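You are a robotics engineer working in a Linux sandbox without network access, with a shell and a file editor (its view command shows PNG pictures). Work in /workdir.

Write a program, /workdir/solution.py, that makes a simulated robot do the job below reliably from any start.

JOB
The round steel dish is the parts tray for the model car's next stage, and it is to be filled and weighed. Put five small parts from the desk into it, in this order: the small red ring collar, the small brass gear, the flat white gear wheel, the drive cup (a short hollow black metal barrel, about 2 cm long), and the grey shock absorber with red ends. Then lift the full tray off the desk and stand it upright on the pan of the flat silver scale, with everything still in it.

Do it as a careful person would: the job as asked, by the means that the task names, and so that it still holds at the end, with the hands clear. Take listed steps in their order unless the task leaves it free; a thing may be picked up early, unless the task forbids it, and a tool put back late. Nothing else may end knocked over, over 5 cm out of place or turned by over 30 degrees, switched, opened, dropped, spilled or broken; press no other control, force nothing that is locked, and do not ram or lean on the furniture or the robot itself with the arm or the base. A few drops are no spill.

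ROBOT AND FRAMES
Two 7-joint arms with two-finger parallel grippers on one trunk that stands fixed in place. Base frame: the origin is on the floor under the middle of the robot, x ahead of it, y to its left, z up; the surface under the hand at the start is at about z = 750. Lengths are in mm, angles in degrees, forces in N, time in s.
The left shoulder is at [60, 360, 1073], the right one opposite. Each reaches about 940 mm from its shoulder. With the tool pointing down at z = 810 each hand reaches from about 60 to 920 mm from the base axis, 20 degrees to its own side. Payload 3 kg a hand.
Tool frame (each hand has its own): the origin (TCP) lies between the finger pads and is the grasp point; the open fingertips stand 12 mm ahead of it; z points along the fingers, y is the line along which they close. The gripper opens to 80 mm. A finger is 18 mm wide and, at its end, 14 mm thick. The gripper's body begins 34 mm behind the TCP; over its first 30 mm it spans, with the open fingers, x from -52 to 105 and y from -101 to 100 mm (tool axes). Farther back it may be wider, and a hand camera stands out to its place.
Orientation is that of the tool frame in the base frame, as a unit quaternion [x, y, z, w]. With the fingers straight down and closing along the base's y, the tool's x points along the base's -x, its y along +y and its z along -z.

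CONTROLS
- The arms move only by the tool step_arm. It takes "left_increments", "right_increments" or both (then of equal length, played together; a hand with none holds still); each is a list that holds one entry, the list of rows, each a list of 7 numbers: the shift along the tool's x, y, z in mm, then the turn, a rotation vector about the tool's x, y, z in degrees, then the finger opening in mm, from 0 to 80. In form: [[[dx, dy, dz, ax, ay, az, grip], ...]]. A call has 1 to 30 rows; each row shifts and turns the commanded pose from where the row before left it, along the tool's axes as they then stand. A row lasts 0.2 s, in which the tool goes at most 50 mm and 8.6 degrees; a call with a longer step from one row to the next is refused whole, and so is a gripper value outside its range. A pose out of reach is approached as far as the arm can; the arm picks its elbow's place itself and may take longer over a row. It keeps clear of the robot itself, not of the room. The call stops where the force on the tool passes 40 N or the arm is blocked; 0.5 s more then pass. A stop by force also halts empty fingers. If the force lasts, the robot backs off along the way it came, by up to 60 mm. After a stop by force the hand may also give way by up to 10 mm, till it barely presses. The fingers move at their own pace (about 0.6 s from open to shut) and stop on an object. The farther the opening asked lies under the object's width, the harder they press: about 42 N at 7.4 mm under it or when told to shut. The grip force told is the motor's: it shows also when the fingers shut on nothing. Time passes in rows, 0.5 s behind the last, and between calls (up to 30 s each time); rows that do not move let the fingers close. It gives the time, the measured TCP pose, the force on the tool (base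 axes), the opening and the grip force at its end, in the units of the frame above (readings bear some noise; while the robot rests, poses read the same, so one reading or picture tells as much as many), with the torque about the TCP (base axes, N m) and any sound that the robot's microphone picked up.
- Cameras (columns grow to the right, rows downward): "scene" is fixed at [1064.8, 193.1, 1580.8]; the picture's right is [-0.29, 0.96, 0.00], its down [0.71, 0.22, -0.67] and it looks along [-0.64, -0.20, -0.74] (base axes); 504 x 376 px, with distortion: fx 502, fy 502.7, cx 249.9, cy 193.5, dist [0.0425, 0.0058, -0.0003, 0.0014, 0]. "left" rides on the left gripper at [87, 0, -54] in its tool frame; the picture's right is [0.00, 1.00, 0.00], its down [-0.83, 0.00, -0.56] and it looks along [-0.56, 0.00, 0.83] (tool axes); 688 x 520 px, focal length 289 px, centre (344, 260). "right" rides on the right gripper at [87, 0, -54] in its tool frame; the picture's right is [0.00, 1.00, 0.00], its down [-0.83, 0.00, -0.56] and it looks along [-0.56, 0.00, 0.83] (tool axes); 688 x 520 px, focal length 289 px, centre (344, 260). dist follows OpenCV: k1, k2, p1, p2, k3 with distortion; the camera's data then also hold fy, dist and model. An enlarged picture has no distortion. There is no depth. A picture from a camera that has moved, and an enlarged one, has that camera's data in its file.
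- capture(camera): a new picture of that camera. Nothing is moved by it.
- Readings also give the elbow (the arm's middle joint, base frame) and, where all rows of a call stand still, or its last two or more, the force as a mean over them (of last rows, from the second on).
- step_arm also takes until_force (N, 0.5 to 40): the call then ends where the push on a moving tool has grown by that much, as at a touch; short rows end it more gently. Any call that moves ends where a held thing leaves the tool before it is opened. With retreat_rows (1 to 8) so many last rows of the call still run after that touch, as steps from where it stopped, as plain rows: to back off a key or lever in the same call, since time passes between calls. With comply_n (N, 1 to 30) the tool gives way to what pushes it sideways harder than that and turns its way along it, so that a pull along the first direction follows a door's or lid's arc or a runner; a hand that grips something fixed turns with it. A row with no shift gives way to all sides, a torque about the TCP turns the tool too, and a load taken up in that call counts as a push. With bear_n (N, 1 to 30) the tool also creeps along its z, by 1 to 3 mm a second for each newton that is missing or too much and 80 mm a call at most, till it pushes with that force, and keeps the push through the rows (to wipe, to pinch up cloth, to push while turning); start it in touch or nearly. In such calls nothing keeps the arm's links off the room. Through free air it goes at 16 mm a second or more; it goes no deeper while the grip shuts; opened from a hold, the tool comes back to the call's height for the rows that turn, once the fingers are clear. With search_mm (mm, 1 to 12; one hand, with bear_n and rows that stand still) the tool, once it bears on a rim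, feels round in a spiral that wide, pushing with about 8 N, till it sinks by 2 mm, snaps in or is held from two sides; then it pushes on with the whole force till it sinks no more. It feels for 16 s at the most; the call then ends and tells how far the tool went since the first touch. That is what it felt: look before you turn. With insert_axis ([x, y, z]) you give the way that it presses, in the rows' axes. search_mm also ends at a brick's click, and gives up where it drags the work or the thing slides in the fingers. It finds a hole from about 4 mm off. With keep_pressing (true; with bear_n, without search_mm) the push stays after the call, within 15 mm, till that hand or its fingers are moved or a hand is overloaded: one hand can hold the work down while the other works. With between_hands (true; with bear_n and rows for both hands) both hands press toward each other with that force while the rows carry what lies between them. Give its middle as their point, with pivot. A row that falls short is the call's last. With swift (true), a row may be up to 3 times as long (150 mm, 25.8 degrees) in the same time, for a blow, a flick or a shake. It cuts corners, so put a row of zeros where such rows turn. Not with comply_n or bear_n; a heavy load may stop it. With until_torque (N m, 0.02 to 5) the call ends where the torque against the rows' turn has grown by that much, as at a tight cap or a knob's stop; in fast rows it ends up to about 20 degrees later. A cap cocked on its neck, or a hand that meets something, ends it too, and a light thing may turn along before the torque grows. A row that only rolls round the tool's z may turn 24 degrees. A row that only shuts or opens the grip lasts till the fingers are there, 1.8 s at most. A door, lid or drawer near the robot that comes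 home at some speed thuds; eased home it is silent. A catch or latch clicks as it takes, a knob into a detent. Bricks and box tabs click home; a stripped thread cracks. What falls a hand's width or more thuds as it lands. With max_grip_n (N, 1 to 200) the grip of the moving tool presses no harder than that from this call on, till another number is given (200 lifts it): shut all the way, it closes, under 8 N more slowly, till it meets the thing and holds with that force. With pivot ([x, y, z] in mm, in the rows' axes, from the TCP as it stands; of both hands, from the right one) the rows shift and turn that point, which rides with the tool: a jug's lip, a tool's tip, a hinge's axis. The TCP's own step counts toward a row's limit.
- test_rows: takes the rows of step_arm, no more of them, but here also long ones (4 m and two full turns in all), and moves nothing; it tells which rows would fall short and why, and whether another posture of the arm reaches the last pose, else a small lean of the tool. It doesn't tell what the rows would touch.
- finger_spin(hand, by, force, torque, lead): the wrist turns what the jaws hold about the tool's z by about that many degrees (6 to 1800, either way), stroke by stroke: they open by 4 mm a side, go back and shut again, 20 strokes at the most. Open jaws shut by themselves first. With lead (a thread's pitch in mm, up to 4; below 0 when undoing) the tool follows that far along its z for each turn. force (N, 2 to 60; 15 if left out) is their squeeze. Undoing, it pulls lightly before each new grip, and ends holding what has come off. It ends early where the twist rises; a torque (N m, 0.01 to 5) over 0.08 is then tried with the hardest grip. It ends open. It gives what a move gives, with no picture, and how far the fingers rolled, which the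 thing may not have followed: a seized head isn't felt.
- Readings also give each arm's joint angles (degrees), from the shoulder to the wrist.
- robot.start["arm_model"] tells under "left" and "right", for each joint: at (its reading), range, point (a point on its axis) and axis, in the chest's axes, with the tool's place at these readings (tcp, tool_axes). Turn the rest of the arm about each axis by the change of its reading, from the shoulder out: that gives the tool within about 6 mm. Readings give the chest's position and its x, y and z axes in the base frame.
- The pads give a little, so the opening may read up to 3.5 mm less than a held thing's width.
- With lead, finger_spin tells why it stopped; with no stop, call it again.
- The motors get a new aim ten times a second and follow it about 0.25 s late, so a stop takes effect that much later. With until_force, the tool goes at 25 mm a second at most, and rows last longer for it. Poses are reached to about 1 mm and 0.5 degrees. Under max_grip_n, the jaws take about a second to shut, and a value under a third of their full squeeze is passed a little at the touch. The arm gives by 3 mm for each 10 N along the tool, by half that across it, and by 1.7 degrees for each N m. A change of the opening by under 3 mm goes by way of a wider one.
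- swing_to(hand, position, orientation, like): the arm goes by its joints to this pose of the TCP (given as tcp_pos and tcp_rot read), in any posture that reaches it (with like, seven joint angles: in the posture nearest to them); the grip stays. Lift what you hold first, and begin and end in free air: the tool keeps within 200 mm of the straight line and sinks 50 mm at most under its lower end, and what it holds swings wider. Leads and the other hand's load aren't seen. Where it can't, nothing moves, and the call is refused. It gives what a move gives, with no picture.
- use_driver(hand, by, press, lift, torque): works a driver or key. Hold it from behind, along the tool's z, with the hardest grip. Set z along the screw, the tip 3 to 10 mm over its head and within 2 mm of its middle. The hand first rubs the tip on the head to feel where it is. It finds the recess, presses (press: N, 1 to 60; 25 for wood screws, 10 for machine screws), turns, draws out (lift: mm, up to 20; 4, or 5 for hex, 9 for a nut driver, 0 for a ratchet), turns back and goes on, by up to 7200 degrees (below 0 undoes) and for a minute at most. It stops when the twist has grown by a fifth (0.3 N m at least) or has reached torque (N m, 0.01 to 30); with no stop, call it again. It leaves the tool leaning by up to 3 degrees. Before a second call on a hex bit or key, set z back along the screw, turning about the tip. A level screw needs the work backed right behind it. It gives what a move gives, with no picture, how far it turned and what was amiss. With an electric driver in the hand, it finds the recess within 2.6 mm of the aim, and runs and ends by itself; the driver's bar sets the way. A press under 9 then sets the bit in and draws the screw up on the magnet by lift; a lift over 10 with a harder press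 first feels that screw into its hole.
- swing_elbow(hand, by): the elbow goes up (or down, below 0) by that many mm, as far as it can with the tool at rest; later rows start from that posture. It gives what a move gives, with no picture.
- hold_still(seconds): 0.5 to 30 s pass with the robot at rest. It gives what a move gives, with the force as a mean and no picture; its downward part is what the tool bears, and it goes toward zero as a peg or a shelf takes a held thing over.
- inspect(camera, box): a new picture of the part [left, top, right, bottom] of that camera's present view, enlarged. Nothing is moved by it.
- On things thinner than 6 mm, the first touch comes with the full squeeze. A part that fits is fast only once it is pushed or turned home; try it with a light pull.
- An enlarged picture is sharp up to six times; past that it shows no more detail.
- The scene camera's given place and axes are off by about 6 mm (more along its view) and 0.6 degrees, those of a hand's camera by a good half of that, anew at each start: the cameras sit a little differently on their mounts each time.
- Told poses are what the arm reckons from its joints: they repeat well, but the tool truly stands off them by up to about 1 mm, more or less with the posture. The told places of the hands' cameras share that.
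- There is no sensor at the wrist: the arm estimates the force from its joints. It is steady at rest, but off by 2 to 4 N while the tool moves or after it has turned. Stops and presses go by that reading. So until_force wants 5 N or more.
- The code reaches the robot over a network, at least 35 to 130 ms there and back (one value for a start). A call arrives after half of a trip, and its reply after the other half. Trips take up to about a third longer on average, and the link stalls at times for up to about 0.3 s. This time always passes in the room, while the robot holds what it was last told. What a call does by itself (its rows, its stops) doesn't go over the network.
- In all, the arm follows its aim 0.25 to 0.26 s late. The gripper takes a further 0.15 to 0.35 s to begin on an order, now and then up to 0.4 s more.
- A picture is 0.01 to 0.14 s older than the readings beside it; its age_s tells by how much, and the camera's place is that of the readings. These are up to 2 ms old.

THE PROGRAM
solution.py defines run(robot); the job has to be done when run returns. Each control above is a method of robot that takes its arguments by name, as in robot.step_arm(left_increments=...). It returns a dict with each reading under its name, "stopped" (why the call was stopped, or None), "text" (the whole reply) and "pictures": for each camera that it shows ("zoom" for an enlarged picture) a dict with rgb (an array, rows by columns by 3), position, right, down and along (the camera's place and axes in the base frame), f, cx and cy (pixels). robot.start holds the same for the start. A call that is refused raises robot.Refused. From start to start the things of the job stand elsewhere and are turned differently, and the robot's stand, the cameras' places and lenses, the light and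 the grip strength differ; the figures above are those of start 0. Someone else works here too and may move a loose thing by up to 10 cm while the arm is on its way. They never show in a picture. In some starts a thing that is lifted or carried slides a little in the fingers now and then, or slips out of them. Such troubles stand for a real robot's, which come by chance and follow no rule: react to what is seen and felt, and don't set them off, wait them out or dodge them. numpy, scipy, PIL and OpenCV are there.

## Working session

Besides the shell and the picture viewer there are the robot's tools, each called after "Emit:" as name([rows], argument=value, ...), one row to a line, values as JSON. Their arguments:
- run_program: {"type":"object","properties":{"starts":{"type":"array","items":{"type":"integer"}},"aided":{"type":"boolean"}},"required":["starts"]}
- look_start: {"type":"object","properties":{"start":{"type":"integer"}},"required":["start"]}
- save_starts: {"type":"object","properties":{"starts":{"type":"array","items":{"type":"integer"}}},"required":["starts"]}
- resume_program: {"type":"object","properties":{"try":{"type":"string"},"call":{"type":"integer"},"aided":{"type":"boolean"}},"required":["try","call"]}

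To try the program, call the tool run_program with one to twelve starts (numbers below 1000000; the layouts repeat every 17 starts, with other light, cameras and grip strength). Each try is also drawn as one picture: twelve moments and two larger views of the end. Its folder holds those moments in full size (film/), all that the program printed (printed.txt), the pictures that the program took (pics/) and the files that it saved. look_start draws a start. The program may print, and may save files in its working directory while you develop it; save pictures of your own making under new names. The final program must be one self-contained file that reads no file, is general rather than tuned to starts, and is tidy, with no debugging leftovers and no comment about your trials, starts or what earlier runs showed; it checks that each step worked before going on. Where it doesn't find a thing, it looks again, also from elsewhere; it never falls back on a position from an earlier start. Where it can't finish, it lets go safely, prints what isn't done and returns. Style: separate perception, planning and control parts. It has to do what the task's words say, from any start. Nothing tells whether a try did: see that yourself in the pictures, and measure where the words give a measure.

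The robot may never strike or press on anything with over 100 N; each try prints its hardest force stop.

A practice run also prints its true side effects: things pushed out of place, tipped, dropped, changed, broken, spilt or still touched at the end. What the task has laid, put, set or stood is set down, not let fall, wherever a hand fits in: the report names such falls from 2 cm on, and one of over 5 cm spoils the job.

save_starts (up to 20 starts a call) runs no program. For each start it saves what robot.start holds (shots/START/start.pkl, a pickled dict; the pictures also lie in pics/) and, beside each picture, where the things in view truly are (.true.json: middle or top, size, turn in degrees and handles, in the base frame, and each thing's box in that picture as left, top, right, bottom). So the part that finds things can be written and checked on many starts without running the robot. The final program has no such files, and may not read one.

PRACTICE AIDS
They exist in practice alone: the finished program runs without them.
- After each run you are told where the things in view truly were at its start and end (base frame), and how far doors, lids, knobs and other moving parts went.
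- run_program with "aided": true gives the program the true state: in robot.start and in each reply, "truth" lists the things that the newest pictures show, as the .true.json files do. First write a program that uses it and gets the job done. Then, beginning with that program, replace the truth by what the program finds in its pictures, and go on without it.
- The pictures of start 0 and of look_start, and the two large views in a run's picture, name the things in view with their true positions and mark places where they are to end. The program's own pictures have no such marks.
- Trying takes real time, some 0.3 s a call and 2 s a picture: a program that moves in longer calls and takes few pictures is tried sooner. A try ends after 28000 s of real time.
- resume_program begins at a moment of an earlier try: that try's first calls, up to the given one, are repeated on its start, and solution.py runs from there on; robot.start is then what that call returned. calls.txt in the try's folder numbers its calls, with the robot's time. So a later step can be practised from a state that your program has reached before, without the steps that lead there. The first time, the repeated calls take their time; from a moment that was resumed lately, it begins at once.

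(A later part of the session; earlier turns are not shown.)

```bash
cd /workdir && ls && wc -l src/*.py && cat src/0_head.py src/1_perception.py
```

```text
dev
pics
runs
shots
solution.py
src
start0
view
  183 src/0_head.py
  452 src/1_perception.py
  308 src/2_planning.py
  547 src/3_control.py
 1490 total
"""Fill the steel parts tray with five small parts, then stand it on the scale.

Lengths are in mm and angles in degrees; places are in the robot's base frame.
"""

import itertools
from dataclasses import dataclass, replace

import cv2
import numpy as np
from scipy import ndimage, optimize
from scipy.spatial import KDTree
from scipy.spatial.transform import Rotation


# ======================================================================================
# The things of the job
# ======================================================================================

@dataclass(frozen=True)
class Shape:
    """An upright prism on a rounded rectangle."""

    length: float
    width: float
    height: float
    corner: float

    @property
    def is_round(self):
        return self.length == self.width


COLLAR, PINION, WHEEL = "red collar", "brass gear", "white gear wheel"
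CUP, SHOCK = "drive cup", "shock absorber"
DISH, SCALE = "parts tray", "scale"
PARTS = (COLLAR, PINION, WHEEL, CUP, SHOCK)

SHAPES = {
    COLLAR: Shape(12, 12, 6, 6),
    PINION: Shape(13, 13, 5, 6.5),
    WHEEL: Shape(24, 24, 5, 12),
    CUP: Shape(12, 12, 18, 6),
    SHOCK: Shape(59, 14, 14, 6),
    DISH: Shape(103, 103, 21, 51.5),
    SCALE: Shape(220, 170, 18, 5),
}
LYING_CUP = Shape(18, 12, 12, 1)
BUTTON = Shape(18, 18, 21, 9)

DESK_Z = 750.0
DISH_FLOOR = 4.0            # height of the dish's floor over its foot
DISH_FLOOR_RADIUS = 42.0
DISH_SLOPE = 20.0           # lean of its wall from the vertical
PAN_PLACE = (18.0, 0.0, 18.0)       # in the scale's frame, whose x points away from the display
PAN_HALF_SIZE = 70.0
DISPLAY_PLACE = (-86.0, 0.0, 0.0)
BUTTON_PLACE = (-86.0, -55.0, 0.0)

TIP = 12.0                  # the fingertips stand this far ahead of the TCP
FINGER_HALF_WIDTH = 9.0
FINGER_THICKNESS = 14.0

UP = np.array([0.0, 0.0, 1.0])


def heading(angle):
    """The level unit vector at this angle from the base's x."""
    return np.array([np.cos(np.radians(angle)), np.sin(np.radians(angle)), 0.0])


def bearing(vector):
    return float(np.degrees(np.arctan2(vector[1], vector[0])))


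def wrap(angle):
    return (angle + 180.0) % 360.0 - 180.0


def spin(angle):
    return Rotation.from_euler("z", angle, degrees=True)


def lean_towards(direction, angle):
    """The turn that tips an upright thing's top towards a bearing."""
    return Rotation.from_rotvec(heading(direction + 90) * angle, degrees=True)


def at_height(point, z):
    return np.array([point[0], point[1], z], float)


def level_distance(a, b):
    return np.linalg.norm(np.asarray(a)[..., :2] - np.asarray(b)[..., :2], axis=-1)


def finger_points(opening):
    """Points on the fingers' tips and backs, in the tool frame."""
    profile = [(depth, TIP) for depth in np.linspace(0, FINGER_THICKNESS, 4)]
    profile += [(FINGER_THICKNESS, 5), (FINGER_THICKNESS, -2), (17, -6), (20, -10), (25, -18)]
    return np.array([(x, side * (opening / 2 + depth), z)
                     for x in np.linspace(-FINGER_HALF_WIDTH, FINGER_HALF_WIDTH, 5)
                     for side in (-1, 1) for depth, z in profile])


# The underside of the gripper's body and of the camera's arm, in the tool frame.
BODY_POINTS = np.array([(x, y, -34.0) for x in (-25, 0, 25) for y in np.linspace(-101, 101, 11)]
                       + [(x, y, -34.0) for x in (-52, 50, 78, 105) for y in (-20, 20)])


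@dataclass(frozen=True, eq=False)
class Pose:
    position: np.ndarray
    rotation: Rotation

    def apply(self, points):
        return self.position + np.asarray(points, float) @ self.rotation.as_matrix().T

    def locate(self, points):
        """Base-frame points in this pose's own frame."""
        return (np.asarray(points, float) - self.position) @ self.rotation.as_matrix()

    def shifted(self, shift):
        return Pose(self.position + shift, self.rotation)

    def at_height(self, z):
        return Pose(at_height(self.position, z), self.rotation)


@dataclass(frozen=True, eq=False)
class Thing:
    """Where a thing was seen; foot is the middle of its underside."""

    name: str
    shape: Shape
    foot: np.ndarray
    yaw: float = 0.0
    score: float = 1.0
    tilt: Rotation = Rotation.identity()

    def place(self, points):
        """Points of the thing's own frame in the base frame."""
        return Pose(self.foot, self.tilt * spin(self.yaw)).apply(points)

    def outline_distance(self, points):
        """Level distance of points from the outline, negative inside it."""
        offset = np.asarray(points)[..., :2] - self.foot[:2]
        corner = self.shape.corner
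        along = np.abs(offset @ heading(self.yaw)[:2]) - self.shape.length / 2 + corner
        across = np.abs(offset @ heading(self.yaw + 90)[:2]) - self.shape.width / 2 + corner
        outside = np.hypot(np.maximum(along, 0), np.maximum(across, 0))
        return outside + np.minimum(np.maximum(along, across), 0) - corner

    def clearance(self, points):
        """How far points are beside or above the thing."""
        above = points[..., 2] - self.foot[2] - self.shape.height
        return np.maximum(self.outline_distance(points), above)


def is_over_dish(place, dish):
    return dish is not None and level_distance(place, dish.foot) < DISH_FLOOR_RADIUS + 3


def support_height(place, dish, scale):
    """The height of whatever a small part stands on at a place."""
    if is_over_dish(place, dish):
        return dish.foot[2] + DISH_FLOOR
    if scale is not None and scale.outline_distance(place) < 0:
        return DESK_Z + scale.shape.height
    return DESK_Z


def resting_dish(place, scale):
    """The dish at rest over a place: on the desk, on the scale, or across the scale's edge."""
    gap = np.inf if scale is None else scale.outline_distance(place)
    if not 0 < gap < DISH_FLOOR_RADIUS:
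        return Thing(DISH, SHAPES[DISH], at_height(place, support_height(place, None, scale)))
    downhill = bearing(scale.outline_distance(np.asarray(place)[:2] + np.eye(2)) - gap)
    slope = np.arctan2(scale.shape.height, gap + DISH_FLOOR_RADIUS)
    return Thing(DISH, SHAPES[DISH], at_height(place, DESK_Z + DISH_FLOOR_RADIUS * np.sin(slope)),
                 tilt=lean_towards(downhill, np.degrees(slope)))


# ======================================================================================
# Perception
# ======================================================================================

RIM_RADIUS, RIM_HEIGHT = 49.7, 20.0     # of the dish's visible edge
MIN_SCORE = {COLLAR: 0.5, PINION: 0.4, WHEEL: 0.48, CUP: 0.53, SHOCK: 0.55, DISH: 0.45, SCALE: 0.55}


def ramp(value, low, high):
    return np.clip((value - low) / (high - low), 0.0, 1.0)


def blur(image, sigma):
    return cv2.GaussianBlur(image, (0, 0), sigma)


def sample(image, pixels):
    return ndimage.map_coordinates(image, pixels.T[::-1], order=1).T


def circle(radius, z=0.0, count=36):
    return np.array([heading(angle) * radius + UP * z
                     for angle in np.arange(count) * 360 / count])


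def square_grid(centre, reach, step):
    span = np.arange(-reach, reach + step / 2, step)
    return centre + np.stack(np.meshgrid(span, span, [0.0]), axis=-1).reshape(-1, 3)


def peaks(image, spacing, least, count):
    """Columns and rows of the highest local maxima."""
    tops = (image >= cv2.dilate(image, np.ones((spacing, spacing)))) & (image > least)
    rows, columns = np.nonzero(tops)
    chosen = []
    for index in np.argsort(-image[rows, columns])[:50 * count]:
        pixel = np.array([columns[index], rows[index]], float)
        if all(np.abs(pixel - other).max() > spacing / 2 for other in chosen):
            chosen.append(pixel)
    return chosen[:count]


def climb(score, start, steps):
    """The nearby maximum of a function, and its value."""
    start = np.asarray(start, float)
    simplex = np.vstack([start, start + np.diag(steps)])
    result = optimize.minimize(lambda x: -score(x), start, method="Nelder-Mead", options={
        "initial_simplex": simplex, "xatol": 0.05, "fatol": 1e-3, "maxfev": 80 * len(start)})
    return result.x, -float(result.fun)


def best_match(matches):
    """The best of the matches that are good enough, or None."""
    good = [match for match in matches if match and match.score > MIN_SCORE[match.name]]
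    return max(good, key=lambda match: match.score, default=None)


def told_mount(picture, tool):
    """The camera's pose in the tool frame, as the robot tells it."""
    axes = np.array([picture[key] for key in ("right", "down", "along")])
    return Pose(tool.locate(picture["position"]),
                tool.rotation.inv() * Rotation.from_matrix(axes.T))


class View:
    """A hand camera's picture; mount is the camera's pose in the tool frame."""

    def __init__(self, picture, tool, opening, mount):
        self.picture, self.tool, self.opening = picture, tool, opening
        self.rgb = np.ascontiguousarray(picture["rgb"])
        self.focal = picture["f"]
        self.middle = np.array([picture["cx"], picture["cy"]]) - 0.5
        self.position = tool.apply(mount.position)
        self.axes = (tool.rotation * mount.rotation).as_matrix().T
        self.unhidden = np.ones(self.rgb.shape[:2], np.uint8)
        self._hide_hand()

    def project(self, points):
        seen = (points - self.position) @ self.axes.T
        return self.middle + self.focal * seen[..., :2] / np.maximum(seen[..., 2:], 1.0)

    def pixel_size(self, point):
        """How many millimetres a pixel spans at a point."""
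        return max((point - self.position) @ self.axes[2], 1.0) / self.focal

    def hide(self, corners):
        """Leave out of account what a convex body with these corners covers."""
        cv2.fillConvexPoly(self.unhidden, cv2.convexHull(self.project(corners).astype("i4")), 0)

    def _hide_hand(self):
        inner = self.opening / 2 - 1.5
        pieces = [[(y, z) for y in (-130, 130) for z in (-27, -45)]]
        for side in (-1, 1):
            pieces.append([(side * (inner + y), z) for y in (0, 17) for z in (TIP, -6)])
            pieces.append([(side * (inner + y), z)
                           for y, z in ((6, -2), (17, 0), (29, -18), (29, -34), (6, -34))])
        for piece in pieces:
            self.hide(self.tool.apply([(x, y, z) for x in (-11, 11) for y, z in piece]))


def pad_edges(opening, side):
    """Points on the edges of a finger's pad, and the way out of it, in the tool frame."""
    face, root, end, back = 9.4, -5.6, 9.4, opening / 2 + 8.7
    edges = np.array([[(face, back, root), (face, back, end), (0, 1, 0)],
                      [(face, back, end), (face, opening / 2, end), (0, 0, 1)],
                      [(face, back - 0.9, root), (-face, back - 0.9, root), (0, 0.7, -0.7)]])
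    edges = edges * [1, side, 1]
    share = np.linspace(0.12, 0.88, 10)[:, None]
    return (np.vstack([a + share * (b - a) for a, b, _ in edges]),
            np.repeat(edges[:, 2], len(share), axis=0))


def measure_mount(view):
    """The camera's true pose on the gripper, from where it sees the pads, and how clearly."""
    light = blur(np.sqrt(view.rgb.astype(np.float32).mean(axis=2)), 0.7)
    pads = [pad_edges(view.opening, side) for side in (-1, 1)]
    told = told_mount(view.picture, view.tool)

    def mount(error):
        return Pose(told.position + error[:3],
                    Rotation.from_rotvec(error[3:], degrees=True) * told.rotation)

    def project(error, points):
        seen = View(view.picture, view.tool, view.opening, mount(error))
        return seen.project(view.tool.apply(points))

    def contrast(error, line, out, shift=0.0):
        pale, dark = (sample(light, project(error, line + way) + shift) for way in (out, -out))
        return np.tanh((pale - dark) / 3).mean(axis=-1)

    offsets = np.array(list(itertools.product(np.arange(-15.0, 16.0), repeat=3)))
    scores = sum(contrast(np.zeros(6), line - offsets[:, None], out) for line, out in pads)
    rough = np.r_[offsets[np.argmax(scores)], 0, 0, 0]
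    shifts, scores = zip(*(climb(lambda x: contrast(rough, line, out / 2, x), [0, 0], [1, 1])
                           for line, out in pads))
    middles = np.array([line.mean(axis=0) for line, _ in pads])
    pixels = project(rough, middles) + shifts

    def misfit(error):
        return np.r_[(project(error, middles) - pixels).ravel() / 0.2,
                     error[:3] / 3.5, error[3:] / 0.3]

    return mount(optimize.least_squares(misfit, np.zeros(6)).x), min(scores)


class TopView:
    """A square of a level plane as a view shows it: columns along x, rows along y."""

    def __init__(self, view, centre, reach, pitch):
        self.camera, self.pitch = view.position, pitch
        self.origin = np.asarray(centre, float) - [reach, reach, 0]
        span = np.arange(int(2 * reach / pitch) + 1)
        source = view.project(self.place(np.stack(np.meshgrid(span, span), axis=-1)))
        source = np.clip(source, -10, 10000).astype("f4")
        smooth = blur(view.rgb.astype("f4"), np.clip(0.4 * pitch / view.pixel_size(centre), 0.3, 2))
        self.rgb = cv2.remap(smooth, source, None, cv2.INTER_LINEAR,
                             borderMode=cv2.BORDER_REPLICATE)
        valid = cv2.remap(view.unhidden, source, None, cv2.INTER_NEAREST)
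        self.valid = cv2.erode(valid, np.ones((5, 5))).astype("f4")
        self._trace_edges()
        self._sort_colours()
        self.coloured = np.maximum.reduce([self.red, self.brass, self.blue, self.black])
        self.busy = np.maximum(self.coloured, ramp(self.edge_strength, 0.015, 0.045))

    def _trace_edges(self):
        """How much of a sharp edge each pixel is, and which way it runs; shadows are soft."""
        light = np.log(self.rgb + 20)
        detail = blur(light, 0.7) - blur(light, 2.5)
        dx, dy = (cv2.Sobel(detail, -1, *order, scale=1 / 8) for order in ((1, 0), (0, 1)))
        xx, yy, xy = (blur(product.mean(axis=2), 0.8) for product in (dx * dx, dy * dy, dx * dy))
        energy = xx + yy
        grain = np.quantile(energy[self.valid > 0], 0.3) if self.valid.any() else 0.0
        weight = self.valid / (energy + 8 * grain + 0.006 ** 2)
        self.edge_strength = np.sqrt(energy) * self.valid
        self.edges = energy * weight
        self.edge_cos, self.edge_sin = (xx - yy) * weight, 2 * xy * weight

    def _sort_colours(self):
        """How red, brass, blue and black each pixel is, whatever the camera's colour cast."""
        light = np.log(blur(self.rgb, 0.6) + 6)
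        grey = light.mean(axis=2)
        pale = (self.valid > 0) & (grey >= np.median(grey))
        cast = np.median(light[pale], axis=0) if pale.any() else np.zeros(3, "f4")
        warm = light[..., 0] - light[..., 1] - float(np.clip(cast[0] - cast[1], -0.15, 0.15))
        golden = light[..., 1] - light[..., 2] - float(np.clip(cast[1] - cast[2], -0.2, 0.2))
        self.red = ramp(warm, 0.3, 0.6) * ramp(warm - golden, 0.0, 0.2) * self.valid
        self.brass = (ramp(golden, 0.25, 0.5) * ramp(golden - warm, 0.0, 0.2)
                      * ramp(warm, -0.15, -0.05) * self.valid)
        self.blue = ramp(-warm - golden, 0.4, 0.7) * self.valid
        size = int(26 / self.pitch)
        around = cv2.morphologyEx(blur(grey, 1.5), cv2.MORPH_CLOSE, np.ones((size, size)))
        dark = ramp(around - light.max(axis=2), 0.45, 0.9)
        self.black = dark * (1 - self.red) * (1 - self.brass) * self.valid

    def place(self, pixels, height=0.0):
        """The points of the plane that lie under what the pixels show at a height over it."""
        pixels = np.asarray(pixels, float)
        points = self.origin + np.concatenate([pixels * self.pitch, 0 * pixels[..., :1]], axis=-1)
        share = height / (self.camera[2] - self.origin[2])
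        return points + (self.camera - points) * [share, share, 0]

    def pixel(self, points):
        """Where points at any height show."""
        scale = (self.camera[2] - self.origin[2]) / (self.camera[2] - points[..., 2:])
        return (self.camera + (points - self.camera) * scale - self.origin)[..., :2] / self.pitch

    def sample(self, image, points):
        return sample(image, self.pixel(points))

    def erase_colours(self, corners):
        hull = cv2.convexHull(np.rint(self.pixel(corners)).astype("i4"))
        for colour in (self.red, self.brass, self.black):
            cv2.fillConvexPoly(colour, hull, 0)

    def follows_edges(self, points, tangents, least_seen):
        """How well the visible part of an outline lies along edges, from 0 to 1."""
        along = self.pixel(points + tangents) - self.pixel(points)
        normal = 2 * np.arctan2(along[:, 0], -along[:, 1])
        match = (self.sample(self.edge_cos, points) * np.cos(normal)
                 + self.sample(self.edge_sin, points) * np.sin(normal))
        return match.sum() / max(self.sample(self.valid, points).sum(), least_seen * len(points))

    def outline_votes(self, points, tangents, least_seen):
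        """The same for every place of an outline that lies in the plane."""
        offsets = np.rint(points[:, :2] / self.pitch).astype(int)
        half = np.abs(offsets).max()
        normal = 2 * np.arctan2(tangents[:, 0], -tangents[:, 1])

        def gather(image, weights):
            kernel = np.zeros((2 * half + 1,) * 2, "f4")
            np.add.at(kernel, (offsets[:, 1] + half, offsets[:, 0] + half), weights)
            return cv2.filter2D(image, -1, kernel, borderType=cv2.BORDER_CONSTANT)

        match = gather(self.edge_cos, np.cos(normal)) + gather(self.edge_sin, np.sin(normal))
        return match / np.maximum(gather(self.valid, 1.0), least_seen * len(points))


def find_dish(view, centre, reach, scale):
    """The dish within reach of a place, found by its rim, or None."""
    rim, tangents = circle(RIM_RADIUS, RIM_HEIGHT, 120), spin(90).apply(circle(1.0, 0, 120))

    def rate(top, place, nearer=0.0):
        dish = resting_dish(place, scale)
        points = dish.place(rim)
        points = points + (top.camera - points.mean(axis=0)) * nearer / 100
        return top.follows_edges(points, dish.tilt.apply(tangents), 0.6) - (nearer / 8) ** 2

    def refine(place):
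        middle = resting_dish(place, scale).foot + UP * RIM_HEIGHT
        top = TopView(view, middle, 70, np.clip(view.pixel_size(middle), 0.5, 1.2))
        x, score = climb(lambda x: rate(top, x[:2], x[2]), [*place[:2], 0], [1, 1, 1])
        dish = resting_dish(x[:2], scale)
        crowded = top.sample(top.busy, dish.place(circle(RIM_RADIUS + 9, RIM_HEIGHT))).mean()
        painted = top.sample(top.blue + top.brass, dish.place(rim * [0.7, 0.7, 1])).mean()
        return replace(dish, score=score - 0.5 * crowded - painted)

    places, matches = square_grid(centre, reach, 2.5), []
    for level in sorted({support_height(place, None, scale) for place in places[::37]}):
        top = TopView(view, at_height(centre, level + RIM_HEIGHT), reach + 55, 1.2)
        matches += [refine(top.place(pixel))
                    for pixel in peaks(top.outline_votes(rim, tangents, 0.6), 15, 0.15, 2)]
    if scale and not any(match.score > 0.65 for match in matches):
        gaps = scale.outline_distance(places)
        leaning = sorted(places[(gaps > 0) & (gaps < DISH_FLOOR_RADIUS)],
                         key=lambda place: rate(top, place))
        matches += map(refine, leaning[-3:])
    return best_match(matches)


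def scale_outline():
    """Points and tangents on the edges of the scale's top, its display and its button."""
    points, tangents = [], []
    for middle, half_length, half_width, corner, step in (
            ((0, 0, 0), 109.5, 84.5, 16, 4), (DISPLAY_PLACE, 13, 29, 1, 3)):
        for angle in range(0, 360, 90):
            depth, half = (half_length, half_width)[::1 if angle % 180 == 0 else -1]
            for offset in np.arange(corner - half, half - corner, step):
                points.append(middle + heading(angle) * depth + heading(angle + 90) * offset)
                tangents.append(heading(angle + 90))
    points.extend(circle(8.5, 1.5, 48) + BUTTON_PLACE)
    tangents.extend(spin(90).apply(circle(1.0, 0.0, 48)))
    return np.array(points), np.array(tangents)


def find_scale(view, centre, reach, yaws=range(0, 360, 4)):
    """The scale within reach of a place, found by its edges, or None."""
    points, tangents = scale_outline()
    level = DESK_Z + SHAPES[SCALE].height
    coarse = TopView(view, at_height(centre, level), reach + 140, 2.5)

    def rate(top, x):
        return top.follows_edges(spin(x[2]).apply(points) + at_height(x, level),
                                 spin(x[2]).apply(tangents), 0.5)

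    def guess(yaw):
        votes = coarse.outline_votes(spin(yaw).apply(points), spin(yaw).apply(tangents), 0.5)
        _, score, _, pixel = cv2.minMaxLoc(votes)
        return score, (*coarse.place(pixel)[:2], yaw)

    matches = []
    for _, x in sorted(map(guess, yaws))[-4:]:
        for top in (coarse, TopView(view, at_height(x, level), 150, 1.5)):
            x, score = climb(lambda x: rate(top, x), x, [top.pitch] * 3)
        scale = Thing(SCALE, SHAPES[SCALE], at_height(x, DESK_Z), wrap(x[2]))
        on_button, beside_button = (
            top.sample(top.black, scale.place(circle(radius, BUTTON.height) + BUTTON_PLACE)).mean()
            for radius in (6, 15))
        button = ramp(on_button - beside_button, 0.0, 0.25)
        matches.append(replace(scale, score=0.8 * score + 0.2 * button))
    return best_match(matches)


def fit_silhouette(top, colour, foot, solid):
    """The place near foot where a convex solid best fills a patch of colour, and how well."""
    half = int(45 / top.pitch)
    corners = top.pixel(foot + solid)
    middle = corners.mean(axis=0)
    filled = np.zeros((2 * half + 1,) * 2, np.uint8)
    hull = cv2.convexHull(np.rint((corners - middle + half) * 16).astype("i4"))
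    cv2.fillConvexPoly(filled, hull, 1, shift=4)
    away = cv2.distanceTransform(1 - filled, cv2.DIST_L2, 5) * top.pitch
    inside, around = (np.argwhere(mask)[:, ::-1] - half + middle
                      for mask in (away == 0, (away > 0.6) & (away < 3)))
    shift, score = climb(lambda x: sample(colour, inside + x).mean()
                         - sample(colour, around + x).mean(), [0, 0], [2, 2])

    # A patch that goes on beyond the silhouette belongs to some larger thing.
    patch = cv2.getRectSubPix(colour, filled.shape, tuple(middle + shift))
    labels, _ = ndimage.label(blur(patch, 1.5 / top.pitch) > 0.6)
    spill = np.isin(labels, labels[(filled > 0) & (labels > 0)])[away > 3].sum() / len(inside)
    hidden = 1 - sample(top.valid, around + shift).mean()
    foot = top.place(top.pixel(foot + solid.mean(axis=0)) + shift, solid[:, 2].mean())
    return foot, score - 0.5 * ramp(spill, 0.2, 0.8) - hidden


def match_barrel(top, name, colour):
    """Matches for a small round part of one colour; the cup may also lie on its side."""
    shape = SHAPES[name]
    radius = shape.width / 2
    upright = np.vstack([circle(radius), circle(radius, shape.height)])
    postures = [(shape, 0.0, upright)]
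    if name == CUP:
        lying = upright[:, ::-1] + [-shape.height / 2, 0, radius]
        postures += [(LYING_CUP, yaw, spin(yaw).apply(lying)) for yaw in range(0, 180, 15)]
    blobs = blur(colour, 3.5 / top.pitch) - blur(colour, 10 / top.pitch)
    matches = []
    for pixel in peaks(blobs, int(12 / top.pitch), 0.15, 6):
        for posture, yaw, solid in postures:
            foot, score = fit_silhouette(top, colour, top.place(pixel, posture.height / 2), solid)
            matches.append(Thing(name, posture, foot, yaw, score - 0.04 * (posture is LYING_CUP)))
            if score < 0.2 and posture is shape:
                break
    return matches


def match_wheel(top):
    """Matches for the white wheel: a plain disc between a toothed rim and a hole."""
    height = SHAPES[WHEEL].height
    teeth, hole = circle(11.0, height), circle(2.4, height, 12)
    disc = np.vstack([circle(radius, height, 18) for radius in (5.5, 7.5)])
    texture = blur(np.log1p(top.edge_strength / 0.0015), 0.7 / top.pitch)

    def rate(place):
        foot = at_height(place, top.origin[2])
        plain = top.sample(texture, foot + disc)
        rim, eye = (np.sort(np.tanh(top.sample(texture, foot + ring) - plain.mean()))
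                    for ring in (teeth, hole))
        return ((rim.mean() + min(rim[:18].mean(), eye[:6].mean())) / 2
                - top.sample(top.coloured, foot + disc).mean())

    def ring_mean(radius):
        half = int(14 / top.pitch)
        kernel = np.zeros((2 * half + 1,) * 2, "f4")
        cv2.circle(kernel, (half, half), round(radius / top.pitch), 1.0, 2)
        return cv2.filter2D(top.edges, -1, kernel / kernel.sum())

    votes = np.minimum(ring_mean(11.3), ring_mean(2.5)) - ring_mean(6.7)
    fits = [climb(rate, top.place(pixel, height)[:2], [0.7, 0.7])
            for pixel in peaks(votes, int(12 / top.pitch), 0.1, 6)]
    return [Thing(WHEEL, SHAPES[WHEEL], at_height(x, top.origin[2]), 0.0, score)
            for x, score in fits]


def match_shock(top):
    """Matches for the shock absorber: a spring between red ends and black eyes."""
    def patch(along, across):
        return np.array([(x, y, 7.0) for x in along for y in across])

    coils = ramp(top.edge_strength, 0.01, 0.06)
    marks = [(top.red, patch((17, 19, 21), (-5.5, -3, 0, 3, 5.5))),
             (top.red, patch((-20, -19), (-5, -2, 2, 5))),
             (top.black, patch((-28, -24.5), (-2, 0, 2))),
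             (top.black, patch((24.5, 27.5), (-2, 0, 2))),
             (coils * (1 - top.red), patch(range(-12, 11, 2), (-5, -2, 2, 5)))]
    beside = patch(range(-20, 21, 4), (-9.5, 9.5))

    def rate(x):
        pose = Pose(at_height(x, top.origin[2]), spin(x[2]))
        means = [top.sample(image, pose.apply(points)).mean() for image, points in marks]
        return (np.prod(np.add(means, 0.01)) ** (1 / len(marks)) * (0.8 + 0.4 * min(*means, 0.5))
                - 0.15 * top.sample(coils, pose.apply(beside)).mean())

    matches = []
    for pixel in peaks(blur(top.red, 2.5 / top.pitch), int(10 / top.pitch), 0.3, 8):
        cap = top.place(pixel, 7.0)
        guesses = [(*(cap - heading(yaw) * 19)[:2], yaw) for yaw in range(0, 360, 6)]
        x, score = climb(rate, max(guesses, key=rate), [1.5, 1.5, 3])
        matches.append(Thing(SHOCK, SHAPES[SHOCK], at_height(x, top.origin[2]), wrap(x[2]), score))
    return matches


def match_parts(view, centre, reach, scale):
    """Matches for all parts within reach of a place that stand at that place's height."""
    top = TopView(view, centre, reach, 0.5)
    if scale:
        top.erase_colours(scale.place(circle(BUTTON.width / 2 + 4, BUTTON.height) + BUTTON_PLACE))
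    shocks = match_shock(top)
    shock = best_match(shocks)
    if shock:
        top.erase_colours(shock.place(np.vstack([
            circle(radius, along)[:, ::-1] + UP * 7
            for radius, along in ((4, -31), (8.5, -23), (8.5, 24), (4, 31))])))
    matches = (shocks + match_wheel(top) + match_barrel(top, COLLAR, top.red)
               + match_barrel(top, PINION, top.brass) + match_barrel(top, CUP, top.black))

    # What sits on a blue case is a knob or a switch.
    cased = cv2.blur(top.blue, (int(70 / top.pitch),) * 2)
    return [replace(match, score=match.score - 3 * top.sample(cased, match.foot[None])[0])
            for match in matches]


def find_parts(view, centre, reach, dish, scale):
    """The parts within reach of a place, on the desk, in the dish or on the scale."""
    supports = {}
    for place in square_grid(centre, reach, 10):
        supports.setdefault(support_height(place, dish, scale), []).append(place)
    matches = []
    for level, places in supports.items():
        low, high = np.min(places, axis=0), np.max(places, axis=0)
        middle, half = at_height((low + high) / 2, level), max(high - low) / 2 + 15
        matches += [match for match in match_parts(view, middle, half, scale)
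                    if support_height(match.foot, dish, scale) == level]
    best = (best_match(match for match in matches if match.name == name) for name in PARTS)
    return [part for part in best if part]


def find_clutter(view, centre, reach):
    """The places within reach of a place that do not look like bare desk."""
    top = TopView(view, at_height(centre, DESK_Z), reach, 1.0)
    return top.place(np.argwhere(blur(top.busy, 1.2)[::3, ::3] > 0.4)[:, ::-1] * 3)
```

```bash
cd /workdir && cat src/2_planning.py
```

```text
# ======================================================================================
# Planning
# ======================================================================================

RELEASE_GAP = 4.5           # the fingers open by this much to let a part go
RIM_OPENING, RIM_THICKNESS = 16.0, 4.5
LEANS = (0, 3, 6, 10, 15, 20, 25)
POINTING_DOWN = Rotation.from_quat([0.0, 1.0, 0.0, 0.0])

# How far over a part's foot the fingertips grip it.
TIP_HEIGHT = {COLLAR: 0.7, PINION: 0.7, WHEEL: 0.7, CUP: 7.5, SHOCK: 1.5}

# Places on the dish's floor that leave room for the fingers at every step, and the
# direction in which the rim then stays free to be gripped.
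LAYOUT = {COLLAR: (4, 15), PINION: (24, 2), WHEEL: (-18, 7), CUP: (19, 19), SHOCK: (1, -15)}
LAYOUT_FREE_SIDE = 120.0


@dataclass(frozen=True, eq=False)
class Grasp:
    """How a thing, as it stands, is to be held."""

    thing: Thing
    pose: Pose
    opening: float
    width: float            # of the thing between the pads
    tip_height: float
    cost: float
    by_ends: bool = False

    @property
    def held_foot(self):
        """The held thing's foot in the tool frame."""
        foot = self.pose.locate(self.thing.foot)
        return foot if self.thing.name == DISH else foot * [1, 0, 1]


def tool_down(yaw):
    return spin(yaw) * POINTING_DOWN


def lean_and_yaw(rotation):
    """Split a tool orientation into a lean (rotation vector) applied after a yaw."""
    top = -rotation.apply(UP)
    lean = lean_towards(bearing(top), np.degrees(np.arccos(np.clip(top[2], -1, 1))))
    return lean.as_rotvec(degrees=True), bearing((lean.inv() * rotation).apply([-1, 0, 0]))


class Reach:
    """What one arm can reach, from the robot's own model of it."""

    STRETCH_MARGIN = 9.0
    ROLL_MARGIN = 22.0

    def __init__(self, start, side):
        model = start["arm_model"][side]
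        joints, tcp = np.array(model["point"]), np.array(model["tcp"])
        self.shoulder = start["chest position"] + joints[0] @ np.array(start["chest axes"])
        self.stretch = (np.linalg.norm(joints[3] - joints[0])
                        + np.linalg.norm(joints[4] - joints[3]) - self.STRETCH_MARGIN)
        wrist = np.array(model["tool_axes"]) @ (tcp - joints[4])
        self.wrist_back, self.wrist_aside = wrist[2], np.hypot(*wrist[:2])
        low, high = model["range"][6]
        _, yaw = lean_and_yaw(Rotation.from_quat(start[f"{side}_tcp_rot"]))
        to_middle = np.sign(model["axis"][6][2]) * ((low + high) / 2 - model["at"][6])
        self.roll_middle = wrap(yaw - bearing(tcp - joints[4]) + to_middle)
        self.roll_span = (high - low) / 2 - self.ROLL_MARGIN

    def outward(self, point):
        return bearing(point - self.shoulder)

    def wrist_yaw(self, pose):
        """The tool's yaw, counted so that it is continuous over the wrist's range."""
        middle = self.outward(pose.position) + self.roll_middle
        return middle + wrap(lean_and_yaw(pose.rotation)[1] - middle)

    def can_roll(self, pose):
        middle = self.outward(pose.position) + self.roll_middle
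        return abs(self.wrist_yaw(pose) - middle) <= self.roll_span

    def can_stretch(self, positions, rotation):
        axis = rotation.apply(UP)
        flange = positions - self.wrist_back * axis - self.shoulder
        along = flange @ axis
        aside = np.sqrt(np.maximum(np.sum(flange ** 2, axis=-1) - along ** 2, 0))
        return np.hypot(along, aside - self.wrist_aside) <= self.stretch

    def allows(self, pose):
        return self.can_stretch(pose.position, pose.rotation) and self.can_roll(pose)

    def leaning_back(self, point, angle):
        """The lean that draws the wrist towards the shoulder, to reach farther."""
        return lean_towards(self.outward(point) + 180, angle)

    def least_lean(self, point):
        for angle in LEANS:
            if self.can_stretch(point, self.leaning_back(point, angle) * POINTING_DOWN):
                return angle
        return None


def clearance(points, obstacles):
    """The least clearance of each set of points (the last axis but one) from all obstacles."""
    least = np.full(points.shape[:-2], 100.0)
    for obstacle in obstacles:
        least = np.minimum(least, obstacle.clearance(points).min(axis=-1))
    return least


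def clutter_clearance(points, clutter):
    return clutter.query(points[..., :2], distance_upper_bound=100)[0].min(axis=-1)


def shortfall(value, wanted):
    return np.maximum(wanted - value, 0.0)


def outline_points(shape):
    """Points round a shape's foot and along its middle, in its own frame."""
    straight = (shape.length - shape.width) / 2
    centres = np.linspace(-straight, straight, 1 + int(np.ceil(straight / 3)))
    return np.array([heading(angle) * shape.width / 2 + [x, 0, 0]
                     for x in centres for angle in range(0, 360, 30)])


def repeats(pose, failures):
    """How many grasps much like this one have failed."""
    across = pose.rotation.apply([0, 1, 0])
    return sum(level_distance(pose.position, failure.position) < 20
               and abs(across @ failure.rotation.apply([0, 1, 0])) > 0.9 for failure in failures)


def plan_view(reach, mount, point, height, near_yaw):
    """A pose with the tool pointing down whose camera sees a point from that height."""
    def option(turn, ahead):
        rotation = tool_down(near_yaw + turn)
        camera = point + (UP - heading(near_yaw + turn) * ahead) * height
        pose = Pose(camera - rotation.apply(mount.position), rotation)
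        return abs(turn) + 400 * ahead + 1000 * (not reach.allows(pose)), pose

    options = itertools.product(range(-180, 180, 20), np.arange(0.25, 1.3, 0.1))
    return min(itertools.starmap(option, options), key=lambda option: option[0])[1]


def plan_pick(reach, part, obstacles, clutter, failures, near_yaw):
    """The best way for an arm to take a part, or None if it is out of reach."""
    shape = part.shape
    tip_height = min(TIP_HEIGHT[part.name], 1.5 if shape is LYING_CUP else shape.height)
    if shape.is_round:
        ways = [(near_yaw + turn, shape.width, False) for turn in range(0, 360, 15)]
    else:
        ways = [(part.yaw + turn, shape.width, False) for turn in (0, 180)]
    if part.name == SHOCK:
        ways += [(part.yaw + turn, shape.length, True) for turn in (90, 270)]
    shifts = np.array([(x, y, 0.0) for x in (0, -2, 2) for y in (0, -1, 1, -2, 2)])
    best = None
    for lean, (yaw, width, by_ends) in itertools.product(LEANS, ways):
        if best and best.cost < 4 * lean:
            break
        rotation = reach.leaning_back(part.foot, lean) * tool_down(yaw)
        x_axis, y_axis, z_axis = rotation.as_matrix().T
        # A leaning tool grips with the lower corner of its pads.
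        middle = part.foot + UP * shape.height / 2 + x_axis * np.clip(14 * x_axis[2], -5, 5)
        for gap in (8.0, 5.0, 3.0):
            opening = width + 2 * gap
            fingers = rotation.apply(finger_points(opening))
            tcp_z = part.foot[2] + tip_height - fingers[:, 2].min()
            pose = Pose(middle + z_axis * (tcp_z - middle[2]) / z_axis[2], rotation)
            uneven = abs(y_axis[2]) * (opening + FINGER_THICKNESS)
            if uneven > 2.0 or not reach.allows(pose):
                continue
            positions = pose.apply(shifts)
            jaws = positions[:, None] + fingers
            body = positions[:, None] + rotation.apply(BODY_POINTS)
            tips = jaws[:, finger_points(opening)[:, 2] == TIP]
            room = np.minimum(clearance(jaws, obstacles), clearance(body, obstacles))
            slack = gap - np.abs(shifts[:, 1])
            costs = (4 * shortfall(room, 6) ** 2 + shortfall(room, 15)
                     + shortfall(clutter_clearance(tips, clutter), 6) ** 2
                     + shortfall(clutter_clearance(body, clutter), 6)
                     + 2 * shortfall(slack, 6) ** 2 + 3 * np.abs(shifts).sum(axis=1)
                     + 4 * lean + 10 * uneven + 100 * by_ends + 40 * repeats(pose, failures)
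                     + abs(reach.wrist_yaw(pose) - near_yaw) / 15)
            index = int(np.argmin(costs))
            if best is None or costs[index] < best.cost:
                best = Grasp(part, Pose(positions[index], rotation), opening, width,
                             tip_height, float(costs[index]), by_ends)
    return best


def plan_set_down(reach, grasp, spots, cost_of):
    """The tool pose that sets the held thing on the best of the spots, or None.

    cost_of rates each spot from the points of the thing and of the gripper there.
    """
    into_tool = grasp.pose.rotation.inv() * spin(grasp.thing.yaw)
    thing_points = into_tool.apply(outline_points(grasp.thing.shape))
    gripper_points = np.vstack([finger_points(grasp.width + RELEASE_GAP), BODY_POINTS])
    gripper_points = gripper_points - grasp.held_foot
    middle = spots.mean(axis=0)
    best, best_cost = None, np.inf
    for lean, turn in itertools.product(LEANS, range(0, 360, 10)):
        lean_cost = 2 * lean + 0.3 * lean ** 2
        if best_cost < lean_cost:
            break
        rotation = reach.leaning_back(middle, lean) * spin(turn) * grasp.pose.rotation
        to_tcp = -rotation.apply(grasp.held_foot)
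        pose = Pose(middle + to_tcp, rotation)
        within = spots[reach.can_stretch(spots + to_tcp, rotation)]
        if not len(within) or not reach.can_roll(pose):
            continue
        costs = cost_of(within, within[:, None] + rotation.apply(thing_points),
                        within[:, None] + rotation.apply(gripper_points))
        costs = costs + lean_cost + abs(reach.wrist_yaw(pose) - reach.wrist_yaw(grasp.pose)) / 20
        index = int(np.argmin(costs))
        if costs[index] < best_cost:
            best, best_cost = Pose(within[index] + to_tcp, rotation), costs[index]
    return best


def spots_around(centre, radius, step):
    spots = square_grid(centre, radius, step)
    return spots[level_distance(spots, centre) <= radius]


def plan_into_dish(reach, grasp, dish, free_side, obstacles):
    """Where in the dish the held part goes, given what is in and around it."""
    floor = dish.foot + UP * DISH_FLOOR
    wanted = floor + spin(free_side - LAYOUT_FREE_SIDE).apply([*LAYOUT[grasp.thing.name], 0])
    flat = [thing for thing in obstacles if thing.shape.height < 8]
    tall = [thing for thing in obstacles if thing.shape.height >= 8]

    def wall_room(points):
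        rise = points[..., 2] - floor[2]
        inside = (DISH_FLOOR_RADIUS + rise * np.tan(np.radians(DISH_SLOPE))
                  - level_distance(points, floor))
        return np.maximum(inside, rise + DISH_FLOOR - dish.shape.height).min(axis=-1)

    def cost_of(spots, part, gripper):
        return (2 * level_distance(spots, wanted)
                + 6 * shortfall(np.minimum(wall_room(part), wall_room(gripper)), 2.5) ** 2
                + 6 * shortfall(clearance(part, obstacles), 3.5) ** 2
                + 6 * shortfall(clearance(gripper, tall), 4) ** 2
                + np.minimum(4 * shortfall(clearance(gripper, flat), 1.5) ** 2, 50))

    return plan_set_down(reach, grasp, spots_around(floor, 28, 2), cost_of)


def free_spot(wanted, shape, obstacles, clutter):
    """A place on the desk near the wanted one, with room to grip a thing there."""
    spots = spots_around(at_height(wanted, DESK_Z), 150, 10)
    room = np.minimum(clearance(spots[:, None], obstacles),
                      clutter_clearance(spots[:, None], clutter))
    costs = level_distance(spots, wanted) + shortfall(room, shape.length / 2 + 30) ** 2
    return spots[np.argmin(costs)]


def plan_onto_desk(reach, grasp, spot, obstacles):
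    return plan_set_down(reach, grasp, spot[None], lambda spots, part, gripper:
                         20 * shortfall(clearance(gripper, obstacles), 6) ** 2)


def is_on_pan(dish, scale):
    offset = spin(-scale.yaw).apply(dish.foot - scale.place(PAN_PLACE))
    return np.abs(offset).max() < PAN_HALF_SIZE - dish.shape.width / 2


def rim_pose(dish, side, lean, turn):
    """The tool pose with the pads on both faces of the dish's wall at a bearing."""
    rotation = dish.tilt * lean_towards(side, lean) * tool_down(side + turn)
    wall = dish.place(heading(side) * 47.0 + UP * 15.0)
    return Pose(wall - rotation.apply(UP) * 5.5, rotation)


def plan_dish_landing(reach, grasp, target):
    """The tool pose that stands the held dish level on the target, or None."""
    dish = grasp.thing
    side = bearing(dish.tilt.inv().apply(grasp.pose.position - dish.foot))
    turn = lean_and_yaw(dish.tilt.inv() * grasp.pose.rotation)[1] - side
    poses = (rim_pose(Thing(DISH, dish.shape, target), side + swing, DISH_SLOPE, turn)
             for swing in sorted(range(-120, 121, 10), key=abs))
    return next(filter(reach.allows, poses), None)


def plan_rim_grasp(reach, dish, target, obstacles, failures):
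    """The best pinch on the rim from which an arm also reaches the target, or None."""
    points = np.vstack([finger_points(RIM_OPENING), BODY_POINTS])
    best = None
    for side, lean, turn in itertools.product(range(0, 360, 10), (20, 17, 14), (-90, 90)):
        pose = rim_pose(dish, side, lean, turn)
        if not reach.allows(pose):
            continue
        room = clearance(pose.apply(points), obstacles)
        outward = reach.outward(dish.foot)
        cost = (4 * shortfall(room, 6) ** 2 + shortfall(room, 12) + 2 * (DISH_SLOPE - lean)
                + 40 * repeats(pose, failures) + abs(wrap(side - outward - 180)) / 10
                + abs(reach.wrist_yaw(pose) - outward - reach.roll_middle) / 60)
        if best and best.cost < cost:
            continue
        grasp = Grasp(dish, pose, RIM_OPENING, RIM_THICKNESS, 0.0, cost)
        landing = plan_dish_landing(reach, grasp, target)
        if landing:
            cost += abs(reach.wrist_yaw(landing) - reach.wrist_yaw(pose)) / 4
            if best is None or cost < best.cost:
                best = replace(grasp, cost=cost)
    return best
```

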